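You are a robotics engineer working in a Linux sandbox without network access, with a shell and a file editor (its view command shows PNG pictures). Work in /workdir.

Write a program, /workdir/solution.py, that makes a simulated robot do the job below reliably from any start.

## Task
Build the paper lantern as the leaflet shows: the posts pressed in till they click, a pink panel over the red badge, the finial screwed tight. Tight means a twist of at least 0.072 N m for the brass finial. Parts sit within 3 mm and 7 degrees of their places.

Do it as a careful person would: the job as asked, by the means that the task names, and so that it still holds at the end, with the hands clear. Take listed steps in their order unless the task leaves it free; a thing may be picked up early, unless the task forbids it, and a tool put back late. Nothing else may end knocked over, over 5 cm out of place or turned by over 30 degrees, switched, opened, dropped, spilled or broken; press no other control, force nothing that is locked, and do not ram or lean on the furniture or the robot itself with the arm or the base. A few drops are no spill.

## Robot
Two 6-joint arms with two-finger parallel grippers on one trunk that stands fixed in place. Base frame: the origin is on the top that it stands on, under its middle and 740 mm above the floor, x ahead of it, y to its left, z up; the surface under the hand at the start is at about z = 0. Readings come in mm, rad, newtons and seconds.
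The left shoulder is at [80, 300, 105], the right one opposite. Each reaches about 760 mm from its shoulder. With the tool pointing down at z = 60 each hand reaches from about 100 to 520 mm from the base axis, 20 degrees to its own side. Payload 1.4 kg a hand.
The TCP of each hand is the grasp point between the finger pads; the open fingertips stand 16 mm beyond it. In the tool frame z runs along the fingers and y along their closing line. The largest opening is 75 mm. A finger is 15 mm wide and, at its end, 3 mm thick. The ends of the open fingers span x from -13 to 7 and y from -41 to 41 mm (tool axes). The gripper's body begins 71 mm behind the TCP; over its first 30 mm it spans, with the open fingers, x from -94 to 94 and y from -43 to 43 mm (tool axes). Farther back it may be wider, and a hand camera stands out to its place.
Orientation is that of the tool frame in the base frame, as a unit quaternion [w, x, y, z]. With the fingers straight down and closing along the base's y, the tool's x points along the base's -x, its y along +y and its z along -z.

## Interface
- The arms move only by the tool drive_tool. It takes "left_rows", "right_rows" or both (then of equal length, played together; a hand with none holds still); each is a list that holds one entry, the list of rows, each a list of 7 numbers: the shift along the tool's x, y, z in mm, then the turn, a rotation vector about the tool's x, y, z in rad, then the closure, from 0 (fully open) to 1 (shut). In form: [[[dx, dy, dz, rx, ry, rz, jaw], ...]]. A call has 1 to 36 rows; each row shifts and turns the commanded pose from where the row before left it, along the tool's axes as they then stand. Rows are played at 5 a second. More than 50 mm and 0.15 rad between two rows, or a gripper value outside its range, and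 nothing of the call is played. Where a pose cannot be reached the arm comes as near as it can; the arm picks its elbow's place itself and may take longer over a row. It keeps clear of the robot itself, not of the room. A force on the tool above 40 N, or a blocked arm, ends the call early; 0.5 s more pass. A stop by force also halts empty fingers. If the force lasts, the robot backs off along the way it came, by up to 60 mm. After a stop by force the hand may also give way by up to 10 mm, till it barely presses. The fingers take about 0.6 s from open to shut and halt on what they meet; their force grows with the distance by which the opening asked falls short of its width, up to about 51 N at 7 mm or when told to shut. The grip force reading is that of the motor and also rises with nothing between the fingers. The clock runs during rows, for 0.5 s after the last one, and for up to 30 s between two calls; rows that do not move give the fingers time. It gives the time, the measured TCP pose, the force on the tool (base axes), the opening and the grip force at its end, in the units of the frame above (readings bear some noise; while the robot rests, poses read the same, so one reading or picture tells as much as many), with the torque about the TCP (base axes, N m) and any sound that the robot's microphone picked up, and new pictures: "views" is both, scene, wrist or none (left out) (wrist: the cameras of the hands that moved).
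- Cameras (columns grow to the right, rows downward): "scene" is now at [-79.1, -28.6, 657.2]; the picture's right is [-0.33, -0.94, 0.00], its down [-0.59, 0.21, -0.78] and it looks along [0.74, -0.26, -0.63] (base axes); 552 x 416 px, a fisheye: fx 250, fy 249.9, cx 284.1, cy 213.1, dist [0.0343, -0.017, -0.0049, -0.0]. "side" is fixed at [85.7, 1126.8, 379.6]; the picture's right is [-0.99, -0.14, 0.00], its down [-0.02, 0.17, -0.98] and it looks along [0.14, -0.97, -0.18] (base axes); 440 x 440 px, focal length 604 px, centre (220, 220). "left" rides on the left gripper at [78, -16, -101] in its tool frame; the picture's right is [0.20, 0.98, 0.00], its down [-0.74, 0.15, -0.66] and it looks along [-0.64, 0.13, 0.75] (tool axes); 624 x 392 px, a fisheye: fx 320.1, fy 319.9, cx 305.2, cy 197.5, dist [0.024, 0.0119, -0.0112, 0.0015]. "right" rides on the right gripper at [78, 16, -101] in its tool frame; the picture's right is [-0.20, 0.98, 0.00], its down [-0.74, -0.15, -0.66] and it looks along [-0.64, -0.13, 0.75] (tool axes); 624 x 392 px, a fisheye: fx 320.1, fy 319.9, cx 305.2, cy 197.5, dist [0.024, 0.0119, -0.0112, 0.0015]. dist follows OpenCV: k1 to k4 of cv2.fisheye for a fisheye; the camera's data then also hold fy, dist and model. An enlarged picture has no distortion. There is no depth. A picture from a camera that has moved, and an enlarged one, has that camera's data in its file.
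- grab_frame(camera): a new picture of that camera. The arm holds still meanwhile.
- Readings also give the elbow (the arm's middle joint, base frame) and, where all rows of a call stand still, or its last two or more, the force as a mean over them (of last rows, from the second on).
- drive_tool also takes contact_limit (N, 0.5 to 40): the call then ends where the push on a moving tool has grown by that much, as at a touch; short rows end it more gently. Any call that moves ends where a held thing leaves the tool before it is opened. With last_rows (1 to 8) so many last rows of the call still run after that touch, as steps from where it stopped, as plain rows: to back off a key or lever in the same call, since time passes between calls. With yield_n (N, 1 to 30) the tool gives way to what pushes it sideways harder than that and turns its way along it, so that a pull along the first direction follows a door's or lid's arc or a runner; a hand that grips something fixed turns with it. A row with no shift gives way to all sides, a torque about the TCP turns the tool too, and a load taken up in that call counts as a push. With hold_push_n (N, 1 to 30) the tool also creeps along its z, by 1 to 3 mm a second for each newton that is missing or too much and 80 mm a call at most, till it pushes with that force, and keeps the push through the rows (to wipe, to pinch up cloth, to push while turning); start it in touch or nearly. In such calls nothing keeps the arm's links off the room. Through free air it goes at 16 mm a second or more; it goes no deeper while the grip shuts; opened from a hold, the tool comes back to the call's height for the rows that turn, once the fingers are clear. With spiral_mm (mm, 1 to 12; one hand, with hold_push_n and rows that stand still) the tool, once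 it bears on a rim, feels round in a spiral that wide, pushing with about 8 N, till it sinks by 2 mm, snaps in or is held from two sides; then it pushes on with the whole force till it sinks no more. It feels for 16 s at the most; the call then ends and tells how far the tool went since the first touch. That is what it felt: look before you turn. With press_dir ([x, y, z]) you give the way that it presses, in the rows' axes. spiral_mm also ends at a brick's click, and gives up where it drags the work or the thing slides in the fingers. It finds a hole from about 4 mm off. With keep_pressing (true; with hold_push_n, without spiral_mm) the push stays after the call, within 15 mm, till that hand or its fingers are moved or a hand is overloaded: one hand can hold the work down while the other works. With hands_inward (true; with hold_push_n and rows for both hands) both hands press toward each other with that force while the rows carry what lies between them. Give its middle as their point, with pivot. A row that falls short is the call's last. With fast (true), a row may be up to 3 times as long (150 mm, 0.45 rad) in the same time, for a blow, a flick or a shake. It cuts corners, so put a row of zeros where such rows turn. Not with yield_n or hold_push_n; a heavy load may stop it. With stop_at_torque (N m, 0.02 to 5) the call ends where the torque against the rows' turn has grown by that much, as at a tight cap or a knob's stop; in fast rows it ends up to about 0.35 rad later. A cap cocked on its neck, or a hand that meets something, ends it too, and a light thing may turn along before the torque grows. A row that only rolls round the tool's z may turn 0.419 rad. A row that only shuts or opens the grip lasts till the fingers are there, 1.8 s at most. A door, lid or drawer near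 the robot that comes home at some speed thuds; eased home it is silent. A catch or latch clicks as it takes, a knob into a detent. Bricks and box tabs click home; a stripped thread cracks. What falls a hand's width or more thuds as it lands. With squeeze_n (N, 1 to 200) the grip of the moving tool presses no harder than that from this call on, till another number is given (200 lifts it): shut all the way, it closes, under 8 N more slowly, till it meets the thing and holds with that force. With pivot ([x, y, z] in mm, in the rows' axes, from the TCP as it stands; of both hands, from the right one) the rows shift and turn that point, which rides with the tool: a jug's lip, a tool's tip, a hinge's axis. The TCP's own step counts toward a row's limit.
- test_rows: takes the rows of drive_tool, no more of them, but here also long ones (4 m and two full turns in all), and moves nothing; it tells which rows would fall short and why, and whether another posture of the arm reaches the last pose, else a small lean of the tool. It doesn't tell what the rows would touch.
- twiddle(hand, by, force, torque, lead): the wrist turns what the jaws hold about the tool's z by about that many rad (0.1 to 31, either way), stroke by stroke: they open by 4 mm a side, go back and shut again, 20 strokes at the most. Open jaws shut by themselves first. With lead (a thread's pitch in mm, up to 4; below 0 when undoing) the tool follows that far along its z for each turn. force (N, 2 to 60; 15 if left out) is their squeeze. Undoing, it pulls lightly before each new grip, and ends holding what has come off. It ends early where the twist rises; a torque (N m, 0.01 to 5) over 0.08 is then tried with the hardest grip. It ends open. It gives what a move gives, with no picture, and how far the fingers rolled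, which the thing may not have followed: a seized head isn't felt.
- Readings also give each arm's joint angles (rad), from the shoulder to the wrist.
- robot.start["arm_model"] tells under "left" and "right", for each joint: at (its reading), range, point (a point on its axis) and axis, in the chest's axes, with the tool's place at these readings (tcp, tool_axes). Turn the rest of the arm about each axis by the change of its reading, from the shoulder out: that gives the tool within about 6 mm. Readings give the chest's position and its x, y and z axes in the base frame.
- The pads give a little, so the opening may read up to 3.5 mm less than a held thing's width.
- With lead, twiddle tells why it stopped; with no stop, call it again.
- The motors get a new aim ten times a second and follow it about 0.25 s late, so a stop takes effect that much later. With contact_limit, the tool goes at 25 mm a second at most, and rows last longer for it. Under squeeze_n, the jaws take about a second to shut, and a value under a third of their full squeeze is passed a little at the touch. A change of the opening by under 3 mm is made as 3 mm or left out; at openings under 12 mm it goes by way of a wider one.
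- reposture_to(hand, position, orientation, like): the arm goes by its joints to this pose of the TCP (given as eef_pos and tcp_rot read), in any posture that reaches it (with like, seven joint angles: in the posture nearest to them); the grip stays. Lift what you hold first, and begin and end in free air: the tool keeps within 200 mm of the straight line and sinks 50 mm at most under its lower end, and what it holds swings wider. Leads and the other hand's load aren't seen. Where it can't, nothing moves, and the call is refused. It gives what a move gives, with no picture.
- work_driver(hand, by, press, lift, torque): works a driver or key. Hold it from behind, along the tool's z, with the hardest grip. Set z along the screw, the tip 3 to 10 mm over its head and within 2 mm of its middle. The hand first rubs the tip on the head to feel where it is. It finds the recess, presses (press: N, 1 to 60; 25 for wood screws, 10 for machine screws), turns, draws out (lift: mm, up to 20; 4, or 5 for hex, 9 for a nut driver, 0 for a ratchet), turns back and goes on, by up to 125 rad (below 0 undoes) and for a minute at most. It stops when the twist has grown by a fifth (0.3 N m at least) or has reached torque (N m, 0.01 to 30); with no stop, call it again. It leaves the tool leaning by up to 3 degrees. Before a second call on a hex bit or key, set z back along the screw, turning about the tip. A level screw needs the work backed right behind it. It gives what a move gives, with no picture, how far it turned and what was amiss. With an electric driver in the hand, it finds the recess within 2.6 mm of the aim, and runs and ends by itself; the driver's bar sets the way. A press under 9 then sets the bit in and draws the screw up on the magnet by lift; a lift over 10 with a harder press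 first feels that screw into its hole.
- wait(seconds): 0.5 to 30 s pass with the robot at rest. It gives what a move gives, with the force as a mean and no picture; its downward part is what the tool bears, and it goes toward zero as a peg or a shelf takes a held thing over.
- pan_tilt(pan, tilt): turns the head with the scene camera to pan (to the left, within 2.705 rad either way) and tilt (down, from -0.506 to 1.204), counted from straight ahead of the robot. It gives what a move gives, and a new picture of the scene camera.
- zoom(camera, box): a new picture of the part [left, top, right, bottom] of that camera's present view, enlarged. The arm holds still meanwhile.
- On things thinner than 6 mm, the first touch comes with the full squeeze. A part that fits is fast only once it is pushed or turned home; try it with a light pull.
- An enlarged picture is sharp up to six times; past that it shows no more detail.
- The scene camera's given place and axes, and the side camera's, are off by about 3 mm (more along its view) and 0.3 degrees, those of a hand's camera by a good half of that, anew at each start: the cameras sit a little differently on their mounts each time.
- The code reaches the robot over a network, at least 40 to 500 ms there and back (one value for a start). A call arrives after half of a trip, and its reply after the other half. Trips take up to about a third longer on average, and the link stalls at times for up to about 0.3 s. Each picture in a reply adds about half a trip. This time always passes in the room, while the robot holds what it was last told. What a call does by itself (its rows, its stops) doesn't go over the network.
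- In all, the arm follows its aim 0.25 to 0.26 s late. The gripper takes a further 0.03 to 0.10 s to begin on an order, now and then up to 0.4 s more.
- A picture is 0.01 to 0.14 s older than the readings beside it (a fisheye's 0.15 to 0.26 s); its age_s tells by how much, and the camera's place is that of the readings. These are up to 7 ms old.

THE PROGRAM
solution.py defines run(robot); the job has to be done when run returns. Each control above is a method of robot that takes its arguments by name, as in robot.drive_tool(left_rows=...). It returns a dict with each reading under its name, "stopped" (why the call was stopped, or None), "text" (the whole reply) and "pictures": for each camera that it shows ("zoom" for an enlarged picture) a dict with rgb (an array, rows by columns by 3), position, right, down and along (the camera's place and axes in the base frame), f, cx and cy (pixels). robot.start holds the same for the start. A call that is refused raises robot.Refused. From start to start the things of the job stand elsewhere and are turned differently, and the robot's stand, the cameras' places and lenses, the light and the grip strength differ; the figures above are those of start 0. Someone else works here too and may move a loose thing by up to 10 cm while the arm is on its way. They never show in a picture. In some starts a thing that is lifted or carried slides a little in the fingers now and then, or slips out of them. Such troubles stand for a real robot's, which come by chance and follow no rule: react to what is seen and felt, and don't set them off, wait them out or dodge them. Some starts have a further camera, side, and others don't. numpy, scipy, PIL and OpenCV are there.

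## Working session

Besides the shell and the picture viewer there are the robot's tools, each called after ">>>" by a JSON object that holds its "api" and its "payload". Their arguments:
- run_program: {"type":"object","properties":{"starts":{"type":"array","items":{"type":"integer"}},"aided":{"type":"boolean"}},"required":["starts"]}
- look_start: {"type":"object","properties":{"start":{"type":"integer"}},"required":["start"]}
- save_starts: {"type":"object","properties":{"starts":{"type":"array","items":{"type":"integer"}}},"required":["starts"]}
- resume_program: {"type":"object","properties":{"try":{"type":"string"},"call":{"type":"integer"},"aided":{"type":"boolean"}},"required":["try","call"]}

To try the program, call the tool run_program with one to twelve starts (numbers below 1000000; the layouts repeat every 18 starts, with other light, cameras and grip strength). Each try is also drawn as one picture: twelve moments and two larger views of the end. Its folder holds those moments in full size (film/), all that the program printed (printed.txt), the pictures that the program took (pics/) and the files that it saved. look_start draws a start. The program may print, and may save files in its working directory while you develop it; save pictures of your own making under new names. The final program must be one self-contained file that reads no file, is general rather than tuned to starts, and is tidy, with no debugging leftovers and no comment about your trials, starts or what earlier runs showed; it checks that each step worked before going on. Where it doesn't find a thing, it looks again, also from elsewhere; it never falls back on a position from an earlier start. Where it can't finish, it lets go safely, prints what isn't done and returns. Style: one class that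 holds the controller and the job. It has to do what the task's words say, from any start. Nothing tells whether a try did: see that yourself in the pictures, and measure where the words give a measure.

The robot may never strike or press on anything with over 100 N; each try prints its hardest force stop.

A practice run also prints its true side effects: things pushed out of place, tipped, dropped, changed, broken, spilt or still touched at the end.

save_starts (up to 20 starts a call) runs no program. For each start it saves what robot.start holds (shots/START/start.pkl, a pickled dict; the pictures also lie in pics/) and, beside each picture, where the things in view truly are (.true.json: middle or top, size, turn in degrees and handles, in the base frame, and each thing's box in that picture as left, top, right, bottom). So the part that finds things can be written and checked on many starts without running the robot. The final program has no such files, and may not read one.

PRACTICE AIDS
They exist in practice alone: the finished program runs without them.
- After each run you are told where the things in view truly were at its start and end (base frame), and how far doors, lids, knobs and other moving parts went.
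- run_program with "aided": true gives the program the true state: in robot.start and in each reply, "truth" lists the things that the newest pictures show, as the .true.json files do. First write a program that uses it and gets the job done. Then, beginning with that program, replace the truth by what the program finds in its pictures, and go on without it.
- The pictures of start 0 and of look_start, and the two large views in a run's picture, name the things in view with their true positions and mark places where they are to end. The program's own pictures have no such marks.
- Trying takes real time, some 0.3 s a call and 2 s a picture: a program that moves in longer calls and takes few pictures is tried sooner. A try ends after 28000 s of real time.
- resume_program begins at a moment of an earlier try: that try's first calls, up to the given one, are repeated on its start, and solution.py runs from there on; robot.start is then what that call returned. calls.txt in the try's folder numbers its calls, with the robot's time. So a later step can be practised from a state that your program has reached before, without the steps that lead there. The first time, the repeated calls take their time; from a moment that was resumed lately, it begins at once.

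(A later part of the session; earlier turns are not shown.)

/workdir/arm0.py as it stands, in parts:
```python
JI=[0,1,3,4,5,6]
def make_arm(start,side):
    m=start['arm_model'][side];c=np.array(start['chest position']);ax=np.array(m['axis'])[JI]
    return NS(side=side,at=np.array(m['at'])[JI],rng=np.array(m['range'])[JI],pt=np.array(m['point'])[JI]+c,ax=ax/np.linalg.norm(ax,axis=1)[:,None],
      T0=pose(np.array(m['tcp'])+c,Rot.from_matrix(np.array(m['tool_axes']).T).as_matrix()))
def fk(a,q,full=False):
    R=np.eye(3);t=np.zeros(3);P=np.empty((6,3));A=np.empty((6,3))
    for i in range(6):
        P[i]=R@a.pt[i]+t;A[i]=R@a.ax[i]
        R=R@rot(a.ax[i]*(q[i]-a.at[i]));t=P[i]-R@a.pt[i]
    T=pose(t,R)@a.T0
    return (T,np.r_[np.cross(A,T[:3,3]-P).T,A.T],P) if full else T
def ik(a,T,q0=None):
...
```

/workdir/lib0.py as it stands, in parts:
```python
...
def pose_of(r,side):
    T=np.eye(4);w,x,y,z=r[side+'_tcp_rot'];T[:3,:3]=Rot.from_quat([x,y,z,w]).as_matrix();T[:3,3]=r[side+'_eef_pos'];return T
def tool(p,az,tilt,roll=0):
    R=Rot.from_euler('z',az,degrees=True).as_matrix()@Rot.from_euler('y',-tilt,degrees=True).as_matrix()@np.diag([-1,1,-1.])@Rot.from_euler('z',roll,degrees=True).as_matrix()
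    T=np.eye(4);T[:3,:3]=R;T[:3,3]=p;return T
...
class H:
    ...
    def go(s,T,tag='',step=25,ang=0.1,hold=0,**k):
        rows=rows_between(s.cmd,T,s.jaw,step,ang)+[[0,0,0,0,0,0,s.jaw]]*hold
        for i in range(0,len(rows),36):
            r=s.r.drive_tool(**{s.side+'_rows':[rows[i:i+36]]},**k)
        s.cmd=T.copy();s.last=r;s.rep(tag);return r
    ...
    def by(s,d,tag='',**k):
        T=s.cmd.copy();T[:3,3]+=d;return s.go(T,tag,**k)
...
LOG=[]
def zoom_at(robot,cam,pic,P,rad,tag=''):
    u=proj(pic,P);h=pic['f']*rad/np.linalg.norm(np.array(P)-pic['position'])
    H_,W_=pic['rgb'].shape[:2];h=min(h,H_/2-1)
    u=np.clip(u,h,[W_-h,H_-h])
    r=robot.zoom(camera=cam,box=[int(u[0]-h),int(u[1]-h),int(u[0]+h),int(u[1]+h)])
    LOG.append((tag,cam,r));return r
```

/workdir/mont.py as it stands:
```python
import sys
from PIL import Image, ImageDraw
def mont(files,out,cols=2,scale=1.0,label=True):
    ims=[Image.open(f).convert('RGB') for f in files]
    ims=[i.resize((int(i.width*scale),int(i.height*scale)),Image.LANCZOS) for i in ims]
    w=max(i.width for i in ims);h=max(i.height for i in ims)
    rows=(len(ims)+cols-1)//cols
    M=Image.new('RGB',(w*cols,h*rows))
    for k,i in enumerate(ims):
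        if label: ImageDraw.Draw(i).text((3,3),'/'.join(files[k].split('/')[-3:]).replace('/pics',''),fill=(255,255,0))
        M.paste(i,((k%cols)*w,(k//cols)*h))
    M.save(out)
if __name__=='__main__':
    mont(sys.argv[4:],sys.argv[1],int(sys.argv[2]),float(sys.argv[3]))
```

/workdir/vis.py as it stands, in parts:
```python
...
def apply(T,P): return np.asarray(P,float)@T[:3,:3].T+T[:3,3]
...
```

```bash
cd /workdir; python3 -c "import matplotlib; print(matplotlib.__version__)"; cat > t2.py <<'EOF'
exec(open('vis.py').read());exec(open('lib0.py').read());exec(open('arm0.py').read())
a,D=pickle.load(open('runs/005_start1/log.pkl','rb'))
np.set_printoptions(precision=1,suppress=True,linewidth=200)
E=[];TA=[]
for i,(qc,r) in enumerate(D):
    T=pose_of(r,'right');q=ik(a,T,qc);qr=np.array(r['right_joint angles'])[JI]
    _,Jm,_=fk(a,q,True);Jm=Jm.copy();Jm[:3]/=1000
    F=r.get('right_mean force',r['right_contact_force']);tau=Jm.T@np.r_[r['right_contact_force'],r['right_wrist_torque']]
    E.append(qc-q);TA.append(tau)
    if i<53:print(i,'%5.0f'%((qc-D[0][0])[0]*1e3),'q',(q-D[0][0])*1e3,'cmd-q',(qc-q)*1e3,'tau',tau*10,(qr-q)*1e3)
E=np.array(E);TA=np.array(TA)
for sl in (slice(0,53),slice(53,None)):
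    print([np.polyfit(E[sl,j],TA[sl,j],1).round(2) for j in range(6)])
    print(E[sl].max(0)*1e3,E[sl].min(0)*1e3)
print([k for k in D[0][1]])
EOF
python3 t2.py
```

```text
0     0 q [ -1.6   6.1 -12.7  13.2  -5.5  -1.8] cmd-q [  1.6  -6.1  12.7 -13.2   5.5   1.8] tau [ 3.9 -1.9 -6.3 -3.2 -2.4  0.7] [ 1.6 -0.2  0.3 -0.1  1.6  1.7]
1     0 q [ -1.6   5.6 -12.   13.   -5.5  -1.8] cmd-q [  1.6  -5.6  12.  -13.    5.5   1.8] tau [  2.9  -3.9 -11.5  -6.8  -1.9   0.7] [ 1.6  0.3 -0.4  0.1  1.6  1.7]
2     3 q [ 3.7  7.2 -6.9 12.6 -0.2  1.6] cmd-q [-0.7 -4.2  9.9 -9.6  3.2  1.4] tau [  0.3  -4.8 -13.1  -7.5  -0.    0.1] [-0.7 -1.3  1.5 -2.5 -1.6 -1.7]
3     6 q [ 4.6  5.9 -5.4 12.3 -0.8  4.9] cmd-q [ 1.4  0.1 11.4 -6.3  6.8  1.1] tau [ -0.3  -4.2 -11.9  -6.9  -0.1  -0.6] [ 0.4 -0.   2.  -0.3  1.   0. ]
4     9 q [12.1  6.1  2.2 11.   7.6  9.4] cmd-q [-3.1  2.9  6.8 -2.   1.4 -0.4] tau [-2.4 -2.  -3.7 -1.7  1.2 -0.4] [-0.2 -0.2 -0.6 -0.9 -0.4 -0.5]
5    12 q [11.6  7.8  7.3 10.5  7.2  9.1] cmd-q [0.4 4.2 4.7 1.5 4.8 2.9] tau [-1.4 -2.6 -3.8 -1.2  0.6 -0.2] [ 0.4  0.1 -0.7 -0.4 -0.  -0.1]
6    15 q [17.6 12.   7.4 10.7 15.4 14.4] cmd-q [-2.6  3.   7.6  4.3 -0.4  0.6] tau [-1.8 -3.6 -3.  -0.1  0.9 -1. ] [-0.6 -1.1  1.2 -0.7 -1.2 -0.5]
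7    18 q [19.8 18.2 10.  14.6 14.6 16.9] cmd-q [-1.8 -0.2  8.   3.4  3.4  1.1] tau [-4.6 -2.6 -3.9 -1.5  2.7 -1.3] [ 1.2 -0.3  2.6 -2.5  1.6  0. ]
8    21 q [17.4 16.9 13.1 14.7 16.9 20.1] cmd-q [3.6 4.1 7.9 6.3 4.1 0.9] tau [ 1.8 -4.6 -9.1 -4.5 -1.   0.5] [-0.4  1.   0.5 -1.6  0.3 -1.1]
9    24 q [20.5 21.8 13.3 15.9 17.4 18.9] cmd-q [ 3.5  2.2 10.7  8.1  6.6  5.1] tau [-0.3 -2.9 -3.9 -1.7 -0.1 -0. ] [ 0.5 -1.9  0.3 -0.9  1.8  2.1]
10    21 q [16.8 22.2 12.6 16.2 16.4 19.7] cmd-q [ 4.2 -1.2  8.4  4.8  4.6  1.3] tau [ 2.6 -0.2 -1.4 -1.7 -1.6  0.7] [ 0.2 -0.3  1.  -1.1  0.7 -0.7]
11    18 q [14.3 22.3 12.2 16.5 14.9 17.7] cmd-q [ 3.7 -4.3  5.8  1.5  3.1  0.3] tau [ 1.9  1.   4.4  3.2 -1.2  0.8] [-0.3 -0.4  1.4 -1.4  2.2  1.2]
12    15 q [19.2 20.8 13.  15.3 17.3 19.7] cmd-q [-4.2 -5.8  2.  -0.3 -2.3 -4.7] tau [-2.2 -1.6 -5.5 -3.2  1.6 -0.7] [-0.2 -0.9  0.5 -0.2  1.9 -0.7]
13    12 q [17.6 21.2 12.8 15.2 19.5 21.6] cmd-q [-5.6 -9.2 -0.8 -3.2 -7.5 -9.6] tau [-1.2  2.6  5.5  2.7  0.5 -0.1] [-1.6 -1.3  0.8 -0.1 -2.3 -2.6]
14     9 q [14.8 20.4 11.7 17.1 15.9 13.7] cmd-q [ -5.8 -11.4  -2.7  -8.1  -6.9  -4.7] tau [ 1.1  6.3  7.3  1.5 -0.5  0.2] [ 1.2 -0.5  0.9 -2.   1.3  2.3]
15     6 q [ 7.3 18.5  9.8 16.3 14.  15.3] cmd-q [ -1.3 -12.5  -3.8 -10.3  -8.   -9.3] tau [ 3.3  3.8  6.9  3.6 -1.8  0.7] [ 1.7 -0.6  2.8 -3.3  0.2 -1.3]
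16     3 q [ 7.  12.1  9.7 12.  10.7 11.7] cmd-q [-4.  -9.1 -6.7 -9.  -7.7 -8.7] tau [ 3.1  2.   0.8 -0.3 -1.9  1. ] [ 0.  -1.2  2.9 -2.   1.5  0.2]
17     0 q [ 0.5  7.1 11.8  4.7  6.7  6.6] cmd-q [ -0.5  -7.1 -11.8  -4.7  -6.7  -6.6] tau [ 3.1  4.3  2.7 -0.4 -1.9  0.9] [ 1.5  0.8 -1.2  0.3  2.5  2.4]
18    -3 q [3.  4.7 7.5 2.6 8.4 8.5] cmd-q [ -6.   -7.7 -10.5  -5.6 -11.4 -11.5] tau [ 3.6  5.3  3.7 -0.4 -1.8  0.6] [-0.  -0.8  1.1 -1.5 -1.2 -1.6]
19    -6 q [ 2.4 -2.2  6.4 -3.9  7.4  6.1] cmd-q [ -8.4  -3.8 -12.4  -2.1 -13.4 -12.1] tau [ 3.   2.5  2.4  1.  -1.7  1.2] [-0.4  1.1  0.2 -0.  -2.2 -1.2]
20    -9 q [ 0.1 -2.7  0.7 -2.1  4.5  0.6] cmd-q [ -9.1  -6.3  -9.7  -6.9 -13.5  -9.6] tau [ 0.1  6.   5.9  0.3 -0.2  0.3] [-0.1 -0.4  0.9 -1.8 -1.3  1.4]
21   -12 q [-6.8 -2.7 -5.7 -2.1 -5.1 -7. ] cmd-q [-5.2 -9.3 -6.3 -9.9 -6.9 -5. ] tau [ 0.3  5.2  5.1  0.9 -0.2  0.4] [ 1.8 -2.4  2.3 -1.8  1.3  2. ]
22   -15 q [-16.3  -9.3  -4.1  -7.8 -13.3 -13.4] cmd-q [  1.3  -5.7 -10.9  -7.2  -1.7  -1.6] tau [ 2.2  3.8  4.4  1.  -1.3  0.8] [-0.7  1.2 -1.3 -0.2 -0.5 -0.6]
23   -18 q [-16.5 -11.1  -7.8  -8.6 -13.1 -18. ] cmd-q [ -1.5  -6.9 -10.2  -9.4  -4.9  -0. ] tau [ 0.1  3.1  2.4 -0.   0.   0.6] [-0.5 -1.   0.4 -0.3  1.3  0.9]
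24   -21 q [-19.4 -12.2  -8.4 -13.1 -14.4 -18.2] cmd-q [ -1.6  -8.8 -12.6  -7.9  -6.6  -2.8] tau [ 3.2  7.3 10.4  4.2 -1.6  0.8] [ 0.4  0.1  1.  -1.8  0.6  1.1]
25   -24 q [-25.5 -11.9 -19.  -13.5 -21.3 -23.7] cmd-q [  1.5 -12.1  -5.  -10.5  -2.7  -0.3] tau [0.3 5.7 8.2 3.1 0.3 0.4] [ 1.5 -0.2  1.6 -1.5  2.5  2.6]
26   -21 q [-18.2 -16.5 -18.  -14.5 -14.6 -19. ] cmd-q [-2.8 -4.5 -3.  -6.5 -6.4 -2. ] tau [ 0.3  3.4  3.1  0.4 -0.1 -0.4] [-0.8 -0.6  0.6 -1.4 -1.2 -2.1]
27   -18 q [-18.7 -16.6 -17.5 -14.9 -14.9 -19.3] cmd-q [ 0.7 -1.4 -0.5 -3.1 -3.1  1.3] tau [ 0.6  0.2 -4.1 -3.6 -0.5  0.2] [-2.3 -0.5  0.1 -1.1 -0.9 -1.7]
28   -15 q [-16.2 -17.1 -16.8 -15.1 -13.2 -17.4] cmd-q [ 1.2  2.1  1.8  0.1 -1.8  2.4] tau [-1.3 -4.8 -6.9 -2.   0.9 -0.4] [-0.9  0.  -0.6 -0.9 -2.7 -1.6]
29   -12 q [-18.9 -17.4 -16.7 -14.8 -18.3 -22.4] cmd-q [ 6.9  5.4  4.7  2.8  6.3 10.4] tau [-4.3 -2.6 -6.7 -4.2  2.6 -1.3] [ 1.9  0.3  1.3 -1.1  2.5  3.4]
30    -9 q [ -9.9 -15.4 -14.7 -14.5 -10.  -10.3] cmd-q [0.9 6.4 5.7 5.5 1.  1.3] tau [-3.7 -5.7 -6.6 -1.6  2.2 -1.3] [-2.1 -1.7  0.3 -0.4 -1.8 -1.7]
31    -6 q [-12.7 -14.6 -11.6 -16.6 -13.7 -11.7] cmd-q [ 6.7  8.6  5.6 10.6  7.7  5.7] tau [-3.8 -3.9 -6.4 -3.   2.8 -1.1] [-1.3  1.5 -0.9  0.6 -0.1 -0.4]
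32    -3 q [ -5.7  -8.9  -6.2 -14.3  -8.3  -4.7] cmd-q [ 2.7  5.9  3.2 11.3  5.3  1.7] tau [-1.3 -1.  -1.8 -1.2  0.6 -0.2] [-3.3  0.8 -1.2 -0.7 -2.6 -2.3]
33     0 q [ -4.7  -3.9  -7.  -10.4 -10.8  -7.1] cmd-q [ 4.7  3.9  7.  10.4 10.8  7.1] tau [-3.4 -3.5 -2.3  0.3  1.9 -0.8] [-0.3 -1.2  1.5 -0.5  0.   2. ]
34     3 q [ 3.  -1.7 -6.4 -6.9 -2.5  1.8] cmd-q [0.  4.7 9.4 9.9 5.5 1.2] tau [-1.1 -4.  -5.6 -2.2  0.6 -0.8] [-1.  -1.4  1.  -1.1 -1.3 -1.8]
35     6 q [ 2.7  5.1 -0.2 -0.9 -0.9  0.8] cmd-q [3.3 0.9 6.2 6.9 6.9 5.2] tau [-2.9 -1.8 -0.7  0.4  1.8 -1. ] [-0.7 -1.2  1.8 -1.  -1.  -0.9]
36     9 q [ 6.8  4.5  5.  -1.  -0.8  2.9] cmd-q [ 2.2  4.5  4.  10.   9.8  6.1] tau [-4.1 -4.5 -8.  -3.8  2.2 -1.2] [ 0.1 -0.6  1.6 -0.9  0.9  0.1]
37    12 q [ 6.5  6.8  7.2  0.8 -0.4  4.5] cmd-q [ 5.5  5.2  4.8 11.2 12.4  7.5] tau [-1.3 -2.5 -2.8 -1.   0.8 -0.5] [ 0.5  1.1 -0.7  0.3  2.5  0.5]
38    15 q [15.2  8.3  7.5  5.4 10.7  9.3] cmd-q [-0.2  6.7  7.5  9.6  4.3  5.7] tau [-0.5 -4.3 -6.6 -2.8  0.1 -0.5] [-1.2 -0.4  1.1 -2.4 -1.5 -0.3]
39    18 q [18.2 17.2 10.2  9.  13.  13.7] cmd-q [-0.2  0.8  7.8  9.   5.   4.3] tau [-1.3 -3.6 -4.9 -1.9  0.7 -0.7] [-1.2  0.7  0.4  1.1 -0.9  0.3]
40    21 q [19.9 19.9 13.1 11.7 16.5 16.4] cmd-q [1.1 1.1 7.9 9.3 4.5 4.6] tau [-0.9 -2.7 -1.4  0.6  0.4 -0.8] [-0.9 -0.   0.5  0.4 -2.4 -0.5]
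41    24 q [19.7 24.3 12.3 14.4 15.7 14.5] cmd-q [ 4.3 -0.3 11.7  9.6  8.3  9.5] tau [-1.2 -1.9 -1.9 -0.6  0.4 -0.6] [-0.7 -1.4  1.3 -1.3  0.5  1.5]
42     0 q [-2.6 13.   8.4 10.4  4.8  4.2] cmd-q [  2.6 -13.   -8.4 -10.4  -4.8  -4.2] tau [ 2.4  6.5 10.7  5.  -1.3  1. ] [ 0.6 -0.1  2.1 -2.4  0.4 -1.3]
43     0 q [-3.1 11.8  9.1  9.   4.5  3.8] cmd-q [  3.1 -11.8  -9.1  -9.   -4.5  -3.8] tau [ 3.8  8.  11.4  3.9 -2.   0.8] [ 1.1  1.1  1.4 -0.9  0.7 -0.9]
44     0 q [-3.1 12.4  8.   9.6  4.5  3.8] cmd-q [  3.1 -12.4  -8.   -9.6  -4.5  -3.8] tau [ 0.4  7.4  9.5  2.6 -0.3  0.5] [ 1.1  0.5  2.6 -1.5  0.7 -0.9]
45    60 q [51.2 44.5 44.7 59.4 46.8 48.4] cmd-q [ 8.8 15.5 15.3  0.6 13.2 11.6] tau [-1.4 -4.9 -8.3 -3.6  0.9 -0.8] [ 0.8  1.4  0.9 -0.3  0.4  0.6]
46   120 q [124.2 114.  103.  119.3 112.4 119.9] cmd-q [-4.2  6.  17.   0.7  7.6  0.1] tau [-2.  -2.5 -4.2 -1.8  1.4 -0.9] [-2.2 -0.1 -0.4  0.7 -1.2 -1. ]
47    60 q [63.1 69.1 68.  75.1 66.4 63.2] cmd-q [ -3.1  -9.1  -8.  -15.1  -6.4  -3.2] tau [ 2.1  7.3  8.2  0.9 -1.5 -0. ] [-0.2 -0.3  0.6 -1.  -0.2 -0.2]
48     0 q [-2.8  6.6 11.2  7.7  3.3  0.2] cmd-q [  2.8  -6.6 -11.2  -7.7  -3.3  -0.2] tau [ 2.2  4.5  5.1  1.5 -1.   0.2] [-0.2  1.3  1.4 -1.7 -0.1 -0.3]
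49   -60 q [-54.6 -48.8 -52.7 -46.9 -49.3 -50. ] cmd-q [ -5.4 -11.2  -7.3 -13.1 -10.7 -10. ] tau [ 2.8  3.6  3.   0.8 -1.5  1.5] [ 0.6 -1.3  2.3 -1.1  0.5 -1.1]
50  -120 q [-117.4 -109.6 -110.8 -109.5 -111.6 -116.4] cmd-q [ -2.6 -10.4  -9.2 -10.5  -8.4  -3.6] tau [ 6.2 11.1 14.1  5.7 -3.1  1.4] [ 0.4  0.5  1.4 -1.4  1.8 -0.6]
51   -60 q [-76.  -65.6 -65.5 -74.9 -80.  -79.4] cmd-q [16.   5.6  5.5 14.9 20.  19.4] tau [-1.9 -4.9 -6.3 -2.6  0.5 -0.8] [-1.  -0.5  1.1 -2.1 -1.8  0.4]
52     0 q [ -6.9  -7.5  -0.8 -14.8  -9.7  -7.5] cmd-q [ 6.9  7.5  0.8 14.8  9.7  7.5] tau [-3.8  2.7 10.4  6.1  2.2 -1.6] [ 1.9  1.4 -0.7  1.9  2.9  0.5]
[array([-17.8,   0. ]), array([-51.8,  -0.1]), array([-62.5,   0.1]), array([-7.5, -0.1]), array([11., -0.]), array([-8.4, -0. ])]
[16.  15.5 17.  14.9 20.  19.4] [ -9.1 -13.  -12.6 -15.1 -13.5 -12.1]
[array([-43.5,   0. ]), array([-48.1,   0.3]), array([-56.5,   0.3]), array([-20.4,   0.2]), array([ 1.9, -0. ]), array([-9.1,  0. ])]
[ 9.  26.  21.2 15.6 15.7 11. ] [ -7.8 -16.5 -24.7 -23.8 -15.1 -10.5]
['stopped', 'text', 'clock', 'left_eef_pos', 'left_tcp_rot', 'left_contact_force', 'left_mean force', 'left_wrist_torque', 'left_width', 'left_grasp_force', 'left_joint angles', 'left_elbow', 'right_eef_pos', 'right_tcp_rot', 'right_contact_force', 'right_mean force', 'right_wrist_torque', 'right_width', 'right_grasp_force', 'right_joint angles', 'right_elbow', "right joints allow a turn about the tool's z of", 'chest position', 'chest axes', 'head pan, tilt', 'pictures']Traceback (most recent call last):
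  File "<string>", line 1, in <module>
    import matplotlib; print(matplotlib.__version__)
    ^^^^^^^^^^^^^^^^^
ModuleNotFoundError: No module named 'matplotlib'
```

```bash
cd /workdir; grep "^s" runs/005_start1/printed.txt | head -44 | cut -c1-175 | sed 's/ w 75.*//'
```

```text
s0 t 4.2 pos [ 329.6 -299.6  201.5] err [-0.4  0.4  1.5] [0.18 0.38 0.19] F [1.1, 1.5, 1.6] q [0.0, -0.438, 0.0, 1.965, 0.923, 1.567, 0.0]
s0 t 5.7 pos [ 329.5 -299.6  201.4] err [-0.5  0.4  1.4] [0.18 0.38 0.19] F [2.0, 1.1, 2.5] q [0.0, -0.438, 0.0, 1.965, 0.923, 1.567, 0.0]
s1 t 7.2 pos [ 329.  -298.9  199.2] err [-0.21  0.66  1.4 ] [0.09 0.22 0.22] F [2.1, 0.2, 2.9] q [0.003, -0.438, 0.0, 1.972, 0.92, 1.569, 0.0]
s2 t 8.7 pos [ 328.7 -298.4  199. ] err [0.3  0.72 3.38] [ 0.27 -0.29  0.22] F [2.0, -0.4, 2.6] q [0.005, -0.438, 0.0, 1.974, 0.922, 1.571, 0.005]
s3 t 10.2 pos [ 327.9 -297.6  196.4] err [0.32 1.09 2.94] [ 0.08 -0.44  0.21] F [0.3, -1.0, 0.9] q [0.012, -0.438, 0.0, 1.979, 0.92, 1.578, 0.009]
s4 t 11.7 pos [ 327.4 -297.7  194.2] err [0.67 0.57 2.9 ] [ 0.12 -0.59  0.28] F [0.0, -0.6, 1.1] q [0.012, -0.436, 0.0, 1.984, 0.92, 1.578, 0.009]
s5 t 13.2 pos [ 327.7 -297.2  193.1] err [1.83 0.65 3.94] [-0.02 -0.85  0.16] F [-0.7, -1.0, 1.0] q [0.017, -0.433, 0.0, 1.986, 0.92, 1.585, 0.014]
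s6 t 14.6 pos [ 327.  -296.4  190.2] err [2.01 1.03 3.17] [ 0.13 -0.64  0.27] F [0.1, -2.0, 1.0] q [0.021, -0.426, 0.0, 1.99, 0.922, 1.587, 0.017]
s7 t 16.1 pos [ 326.4 -297.3  189.4] err [ 2.3  -0.28  4.48] [ 0.18 -1.04 -0.03] F [0.9, 0.8, 2.1] q [0.017, -0.426, 0.0, 1.991, 0.923, 1.588, 0.019]
s8 t 17.6 pos [ 326.5 -296.6  188. ] err [3.31 0.02 5.18] [ 0.16 -1.19  0.26] F [0.0, -0.2, 0.9] q [0.021, -0.424, 0.0, 1.991, 0.925, 1.59, 0.021]
s7 t 19.1 pos [ 326.6 -297.4  188.1] err [ 2.5  -0.38  3.18] [ 0.18 -0.68 -0.03] F [0.5, 1.1, 0.0] q [0.017, -0.422, 0.0, 1.991, 0.925, 1.588, 0.019]
s6 t 20.6 pos [ 326.6 -297.9  188.2] err [ 1.61 -0.47  1.17] [ 0.13 -0.17 -0.09] F [-1.1, 0.9, -0.8] q [0.014, -0.422, 0.0, 1.991, 0.925, 1.588, 0.019]
s5 t 22.2 pos [ 326.6 -296.9  188.4] err [ 0.73  0.95 -0.76] [ 0.05  0.23 -0.05] F [1.1, -0.9, 1.2] q [0.019, -0.424, 0.0, 1.991, 0.925, 1.59, 0.019]
s4 t 23.8 pos [ 326.7 -297.6  188.4] err [-0.03  0.67 -2.9 ] [-0.02  0.75 -0.38] F [-0.6, -0.5, -1.3] q [0.016, -0.424, 0.0, 1.991, 0.925, 1.588, 0.019]
s3 t 25.3 pos [ 326.4 -298.1  188.8] err [-1.18  0.59 -4.66] [-0.16  1.26 -0.12] F [0.6, 0.5, -2.2] q [0.016, -0.424, 0.0, 1.99, 0.925, 1.588, 0.016]
s2 t 26.8 pos [ 326.7 -299.7  190. ] err [-1.7  -0.58 -5.62] [-0.04  1.52 -0.62] F [-0.6, 1.4, -1.5] q [0.009, -0.426, 0.0, 1.99, 0.923, 1.585, 0.014]
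s1 t 28.2 pos [ 327.1 -299.4  192.1] err [-2.11  0.16 -5.7 ] [-0.04  1.42 -0.44] F [0.6, 1.4, -0.3] q [0.007, -0.433, 0.0, 1.99, 0.92, 1.583, 0.012]
s0 t 29.7 pos [ 327.9 -300.7  193.4] err [-2.1 -0.7 -6.6] [-0.06  1.36 -0.51] F [1.1, 1.3, -1.0] q [0.002, -0.436, 0.0, 1.988, 0.915, 1.58, 0.009]
s-1 t 31.2 pos [ 328.8 -300.2  195.8] err [-1.97  0.25 -6.41] [-0.08  1.36 -0.58] F [1.3, 1.5, -1.3] q [0.003, -0.44, 0.0, 1.986, 0.911, 1.578, 0.007]
s-2 t 32.8 pos [ 329.7 -300.3  198.7] err [-1.83  0.6  -5.73] [-0.13  1.05 -0.54] F [0.3, 1.4, -0.5] q [0.002, -0.445, 0.0, 1.984, 0.906, 1.576, 0.005]
s-3 t 34.3 pos [ 330.1 -300.7  200.7] err [-2.16  0.65 -5.96] [-0.22  1.31 -0.4 ] F [1.0, 0.1, -2.0] q [0.0, -0.447, 0.0, 1.979, 0.906, 1.574, 0.002]
s-4 t 35.8 pos [ 331.  -301.3  203. ] err [-1.98  0.51 -5.91] [-0.09  1.46 -0.18] F [0.8, 0.2, -1.5] q [-0.005, -0.449, 0.0, 1.974, 0.906, 1.567, -0.005]
s-5 t 37.3 pos [ 331.3 -302.8  204.8] err [-2.38 -0.53 -6.37] [ 0.01  1.37 -0.21] F [0.4, 1.0, -1.3] q [-0.017, -0.452, 0.0, 1.972, 0.902, 1.557, -0.014]
s-6 t 38.8 pos [ 331.8 -303.1  206.7] err [-2.56 -0.36 -6.75] [-0.18  1.52 -0.11] F [0.7, 0.3, -0.8] q [-0.017, -0.456, 0.0, 1.97, 0.901, 1.559, -0.017]
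s-7 t 40.3 pos [ 332.7 -303.7  207.8] err [-2.32 -0.49 -7.93] [-0.13  1.68 -0.28] F [0.0, 1.4, -2.6] q [-0.019, -0.456, 0.0, 1.97, 0.895, 1.557, -0.017]
s-8 t 41.8 pos [ 334.2 -304.5  211.7] err [-1.47 -0.82 -6.33] [-0.06  1.58 -0.21] F [0.0, 0.4, -2.1] q [-0.024, -0.456, 0.0, 1.96, 0.895, 1.552, -0.021]
s-7 t 43.3 pos [ 333.8 -303.4  212.6] err [-1.22 -0.19 -3.13] [-0.17  0.81 -0.18] F [0.6, 0.0, -0.9] q [-0.019, -0.461, 0.0, 1.96, 0.894, 1.555, -0.021]
s-6 t 44.8 pos [ 333.8 -303.5  212.5] err [-0.56 -0.76 -0.95] [-0.18  0.29 -0.11] F [1.5, 0.2, 0.7] q [-0.021, -0.461, 0.0, 1.96, 0.894, 1.555, -0.021]
s-5 t 46.3 pos [ 333.7 -303.   212.4] err [ 0.02 -0.73  1.23] [-0.18 -0.23 -0.03] F [-0.1, -0.5, 2.0] q [-0.017, -0.461, 0.0, 1.96, 0.894, 1.555, -0.019]
s-4 t 47.8 pos [ 333.6 -303.1  212.4] err [ 0.62 -1.29  3.49] [-0.15 -0.75  0.29] F [1.0, -1.8, 1.4] q [-0.017, -0.461, 0.0, 1.962, 0.894, 1.555, -0.019]
s-3 t 49.4 pos [ 333.5 -301.5  211.1] err [ 1.24 -0.15  4.44] [-0.02 -1.01  0.04] F [-0.6, -1.6, 1.9] q [-0.012, -0.461, 0.0, 1.963, 0.895, 1.559, -0.012]
s-2 t 50.9 pos [ 333.6 -301.7  210. ] err [ 2.07 -0.8   5.57] [ 0.1  -1.42  0.15] F [0.3, -1.4, 1.5] q [-0.014, -0.457, 0.0, 1.965, 0.894, 1.557, -0.012]
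s-1 t 52.4 pos [ 333.  -300.4  206.3] err [2.23 0.05 4.09] [ 0.16 -1.17  0.12] F [0.2, -0.5, 0.3] q [-0.009, -0.452, 0.0, 1.97, 0.895, 1.56, -0.007]
s0 t 53.9 pos [ 332.8 -299.8  204.8] err [2.8 0.2 4.8] [ 0.21 -1.22  0.44] F [-0.9, -1.4, 0.8] q [-0.005, -0.449, 0.0, 1.972, 0.899, 1.56, -0.005]
s1 t 55.4 pos [ 332.2 -298.7  203.6] err [2.99 0.86 5.8 ] [ 0.2  -1.37  0.26] F [0.0, -0.7, 1.4] q [0.002, -0.447, 0.0, 1.972, 0.902, 1.567, 0.0]
s2 t 56.8 pos [ 330.7 -299.1  198.9] err [2.3  0.02 3.28] [ 0.12 -0.8   0.29] F [-0.6, -1.3, 0.3] q [0.002, -0.44, 0.0, 1.979, 0.908, 1.569, 0.0]
s3 t 58.4 pos [ 329.9 -297.9  197.2] err [2.32 0.79 3.74] [ 0.22 -1.06  0.5 ] F [0.6, -1.8, 1.9] q [0.007, -0.44, 0.0, 1.984, 0.908, 1.571, 0.003]
s4 t 59.9 pos [ 329.4 -298.   195.6] err [2.67 0.27 4.3 ] [ 0.3  -1.21  0.46] F [-0.2, -0.6, 0.7] q [0.007, -0.436, 0.0, 1.984, 0.911, 1.573, 0.005]
s5 t 61.4 pos [ 328.5 -297.3  194.6] err [2.63 0.55 5.44] [ 0.01 -1.36  0.42] F [0.2, -0.4, 1.6] q [0.014, -0.436, 0.0, 1.986, 0.913, 1.58, 0.009]
s6 t 62.9 pos [ 328.1 -296.7  191. ] err [3.11 0.73 3.97] [ 0.09 -1.    0.38] F [0.0, -0.7, 1.2] q [0.017, -0.426, 0.0, 1.988, 0.92, 1.583, 0.014]
s7 t 64.4 pos [ 327.3 -296.7  189. ] err [3.2  0.32 4.08] [ 0.07 -1.04  0.3 ] F [-0.8, -0.7, 0.6] q [0.019, -0.424, 0.0, 1.991, 0.922, 1.585, 0.016]
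s8 t 65.9 pos [ 327.2 -296.7  187.9] err [ 4.01 -0.08  5.08] [ 0.08 -1.19  0.48] F [-0.2, -0.7, 0.5] q [0.019, -0.421, 0.0, 1.991, 0.923, 1.587, 0.016]
s0 t 67.4 pos [ 327.7 -301.3  192.5] err [-2.3 -1.3 -7.5] [-0.06  1.83 -0.51] F [-0.6, 1.2, -2.5] q [-0.002, -0.431, 0.0, 1.988, 0.918, 1.576, 0.003]
s0 t 68.9 pos [ 327.8 -301.4  192.7] err [-2.2 -1.4 -7.3] [-0.06  1.72 -0.51] F [0.0, 1.6, -3.1] q [-0.002, -0.431, 0.0, 1.988, 0.918, 1.576, 0.003]
```

```bash
cd /workdir; cat vis.py lib0.py arm0.py > solution.py; cat >> solution.py <<'EOF'
def run(robot):
    L=H(robot,'left');a=make_arm(robot.start,'left');sd=robot.start['pictures']['side'];sc=robot.start['pictures']['scene']
    def shot(tag,rad=130):
        T=pose_of(L.last,'left');r=zoom_at(robot,'side',sd,apply(T,[0,0,-70]),rad,tag);LOG.append((tag,'read',L.last))
        r=robot.grab_frame(camera='left');LOG.append((tag,'left',r))
    L.go(tool([330,330,150],0,0),'a',hold=2);shot('open')
    L.jaw=0.5;L.by([0,0,0],hold=6);shot('half')
    L.jaw=1;L.by([0,0,0],hold=6);shot('shut');shot('shut',50)
    L.go(tool([330,330,150],0,0,90),'a',hold=2);shot('shut')
    L.jaw=0.5;L.by([0,0,0],hold=6);shot('half')
    L.jaw=0;L.by([0,0,0],hold=6);shot('open')
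    L.go(tool([330,330,150],0,0,0),'a',hold=2)
    L.go(tool([330,300,220],0,25,0),'a',hold=2)
    L.jaw=0.45
    def settle(T):
        L.go(T,hold=2)
        for i in range(3):
            e=T[:3,3]-pose_of(L.last,'left')[:3,3];L.by(e*.8,'fix',hold=1)
    L.go(tool([220,80,220],-89,25,0),'a',hold=2)
    settle(tool([220,49,165],-89,25))
    r=robot.grab_frame(camera='left');LOG.append(('above','left',r))
    settle(tool([220,49,118],-89,25))
    r=robot.grab_frame(camera='left');LOG.append(('at','left',r))
    L.jaw=1;r=L.by([0,0,0],'shut',hold=6,views='wrist');print(r['text'])
    r=L.by([0,0,50],'lift',step=5,hold=2,views='wrist');print(r['text'])
    T=pose_of(L.last,'left')
    zoom_at(robot,'left',r['pictures']['left'],T[:3,3]-[0,0,95],35)
    zoom_at(robot,'scene',sc,T[:3,3]-[0,0,50],80)
    L.go(tool([220,100,270],-80,45),'a',hold=2)
    L.go(tool([300,400,250],-10,25),'a',hold=2)
    T=pose_of(L.last,'left')
    zoom_at(robot,'side',sd,T[:3,3]-[0,0,95],35)
    zoom_at(robot,'side',sd,T[:3,3]-[0,0,45],90)
    pickle.dump(LOG,open('log.pkl','wb'))
EOF
```

```text
(no output)
```

>>> {"api": "run_program", "payload": {"starts": [1]}}

```text
start 1: the program ran to its end; ended at 54 s after 41 calls; force stops 0; side effects: lantern post0 is still touched; picture: runs/006_start1/film.png
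truly, at the start (base frame, mm): lantern base middle [309.0, -114.0, 13.0], turned -90.0 degrees; lantern panel middle [220.0, 161.0, 63.0], turned -89.0 degrees; lantern panel middle [360.0, 164.0, 63.0], turned -89.0 degrees; lantern panel middle [290.0, 162.0, 63.0], turned -89.0 degrees; lantern panel middle [430.0, 166.0, 63.0], turned -89.0 degrees; battery tea light middle [274.0, -531.0, 29.0], turned 160.0 degrees; top frame middle [230.0, -364.0, 39.0], turned 148.0 degrees; lantern roof middle [405.0, -341.0, 34.0], turned 95.0 degrees; lantern post middle [220.0, 49.0, 77.0], turned -89.0 degrees; lantern post middle [290.0, 50.0, 77.0], turned -89.0 degrees; lantern post middle [360.0, 52.0, 77.0], turned -89.0 degrees; lantern post middle [430.0, 54.0, 77.0], turned -89.0 degrees; brass finial middle [76.0, -508.0, 12.0], turned -29.0 degrees; roof board middle [355.0, -400.0, 4.0], turned -90.0 degrees; tea towel middle [326.0, 417.0, 21.0], its own corners [[207.0, 488.0, 7.0], [207.0, 332.0, 19.0], [443.0, 346.0, 7.0], [443.0, 487.0, 7.0]], 32% lying open; linen tray middle [325.0, 415.0, 20.0], turned -90.0 degrees
truly, at the end (base frame, mm): lantern base middle [309.0, -114.0, 13.0], turned -90.0 degrees; lantern panel middle [220.0, 161.0, 63.0], turned -89.0 degrees; lantern panel middle [360.0, 164.0, 63.0], turned -89.0 degrees; lantern panel middle [290.0, 162.0, 63.0], turned -89.0 degrees; lantern panel middle [430.0, 166.0, 63.0], turned -89.0 degrees; battery tea light middle [274.0, -531.0, 29.0], turned 160.0 degrees; top frame middle [230.0, -364.0, 39.0], turned 148.0 degrees; lantern roof middle [405.0, -341.0, 34.0], turned 95.0 degrees; lantern post middle [284.0, 403.0, 206.0], turned -11.0 degrees; lantern post middle [290.0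, 50.0, 77.0], turned -89.0 degrees; lantern post middle [360.0, 52.0, 77.0], turned -89.0 degrees; lantern post middle [430.0, 54.0, 77.0], turned -89.0 degrees; brass finial middle [76.0, -508.0, 12.0], turned -29.0 degrees; roof board middle [355.0, -400.0, 4.0], turned -90.0 degrees; tea towel middle [326.0, 417.0, 21.0], its own corners [[207.0, 488.0, 7.0], [207.0, 332.0, 19.0], [443.0, 346.0, 7.0], [443.0, 487.0, 7.0]], 32% lying open; linen tray middle [325.0, 415.0, 20.0], turned -90.0 degrees
  0.05] F [-2.4, 1.7, -2.5] q [0.941, -0.093, 0.0, 1.941, 0.929, 1.318, -0.562] w 41.0 None
shut t 43.1 pos [221.3  46.1 121.2] err [-1.02 -0.18 -0.48] [-0.24  0.32  0.09] F [-1.7, 2.1, 0.0] q [0.942, -0.089, 0.0, 1.934, 0.93, 1.321, -0.562] w 17.0 None
clock: 43.1
left_eef_pos: [221.3, 46.1, 121.2]
left_tcp_rot: [0.154, 0.683, 0.697, -0.155]
left_contact_force: [-1.7, 2.1, 0.0]
left_mean force: [-2.15, 2.85, -0.41]
left_wrist_torque: [-0.05, 0.03, -0.01]
left_width: 17.0
left_grasp_force: 52.7
left_joint angles: [0.942, -0.089, 0.0, 1.934, 0.93, 1.321, -0.562]
left_elbow: [57.9, 303.1, 368.0]
right_eef_pos: [398.2, -294.5, 120.2]
right_tcp_rot: [-0.011, -0.002, 1.0, 0.007]
right_contact_force: [-0.2, -0.1, 0.5]
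right_mean force: [-0.03, 0.13, 0.09]
right_wrist_torque: [0.01, 0.0, 0.0]
right_width: 75.0
right_grasp_force: 0.0
right_joint angles: [0.009, 0.454, 0.0, 1.29, 1.421, 1.557, 0.005]
right_elbow: [195.9, -299.1, 341.9]
left joints allow a turn about the tool's z of: [1.396, -2.793]
chest position: [0.1, 0.0, 104.9]
chest axes: [[1.0, 0.0, 0.0], [0.0, 1.0, 0.0], [0.0, 0.0, 1.0]]
head pan, tilt: [-0.105, 0.777]
lift t 46.5 pos [222.3  46.3 170.3] err [-0.02  0.02 -1.38] [-0.24  0.32  0.09] F [-2.0, 1.9, -3.8] q [0.941, -0.077, 0.0, 1.726, 1.124, 1.321, -0.564] w 17.0 None
clock: 46.5
left_eef_pos: [222.3, 46.3, 170.3]
left_tcp_rot: [0.154, 0.683, 0.697, -0.155]
left_contact_force: [-2.0, 1.9, -3.8]
left_mean force: [-2.47, 2.76, -4.22]
left_wrist_torque: [-0.07, 0.0, 0.01]
left_width: 17.0
left_grasp_force: 53.2
left_joint angles: [0.941, -0.077, 0.0, 1.726, 1.124, 1.321, -0.564]
left_elbow: [60.1, 300.1, 368.1]
right_eef_pos: [398.2, -294.5, 120.2]
right_tcp_rot: [-0.011, -0.002, 1.0, 0.007]
right_contact_force: [0.4, 0.1, 0.4]
right_mean force: [0.28, -0.13, -0.18]
right_wrist_torque: [0.01, -0.05, 0.02]
right_width: 75.0
right_grasp_force: 0.0
right_joint angles: [0.009, 0.454, 0.0, 1.29, 1.421, 1.557, 0.005]
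right_elbow: [195.9, -299.1, 341.9]
left joints allow a turn about the tool's z of: [1.396, -2.793]
chest position: [0.1, 0.0, 104.9]
chest axes: [[1.0, 0.0, 0.0], [0.0, 1.0, 0.0], [0.0, 0.0, 1.0]]
head pan, tilt: [-0.105, 0.777]
a t 49.4 pos [221.2  98.7 267.5] err [ 1.2 -1.3 -2.5] [ 0.81 -0.17  0.02] F [-1.2, -1.0, -2.9] q [0.681, -0.37, 0.0, 1.658, 1.215, 1.098, -0.559] w 17.0 None
a t 53.1 pos [297.  395.2 249.4] err [-3.  -4.8 -0.6] [-0.63  0.83 -0.61] F [-1.1, -1.4, -0.4] q [-0.456, -0.122, 0.0, 1.429, 1.494, 1.311, -0.595] w 17.0 None
```

```bash
cd /workdir; Z=($(ls runs/006_start1/pics/*zoom.png)); Lf=($(ls runs/006_start1/pics/*left.png)); python3 mont.py tmp/a.png 4 1.0 ${Z[@]:0:7} ${Z[@]: -1}; python3 mont.py tmp/b.png 3 0.9 ${Z[@]:7:3} ${Lf[@]: -3}
```

```text
(no output)
```

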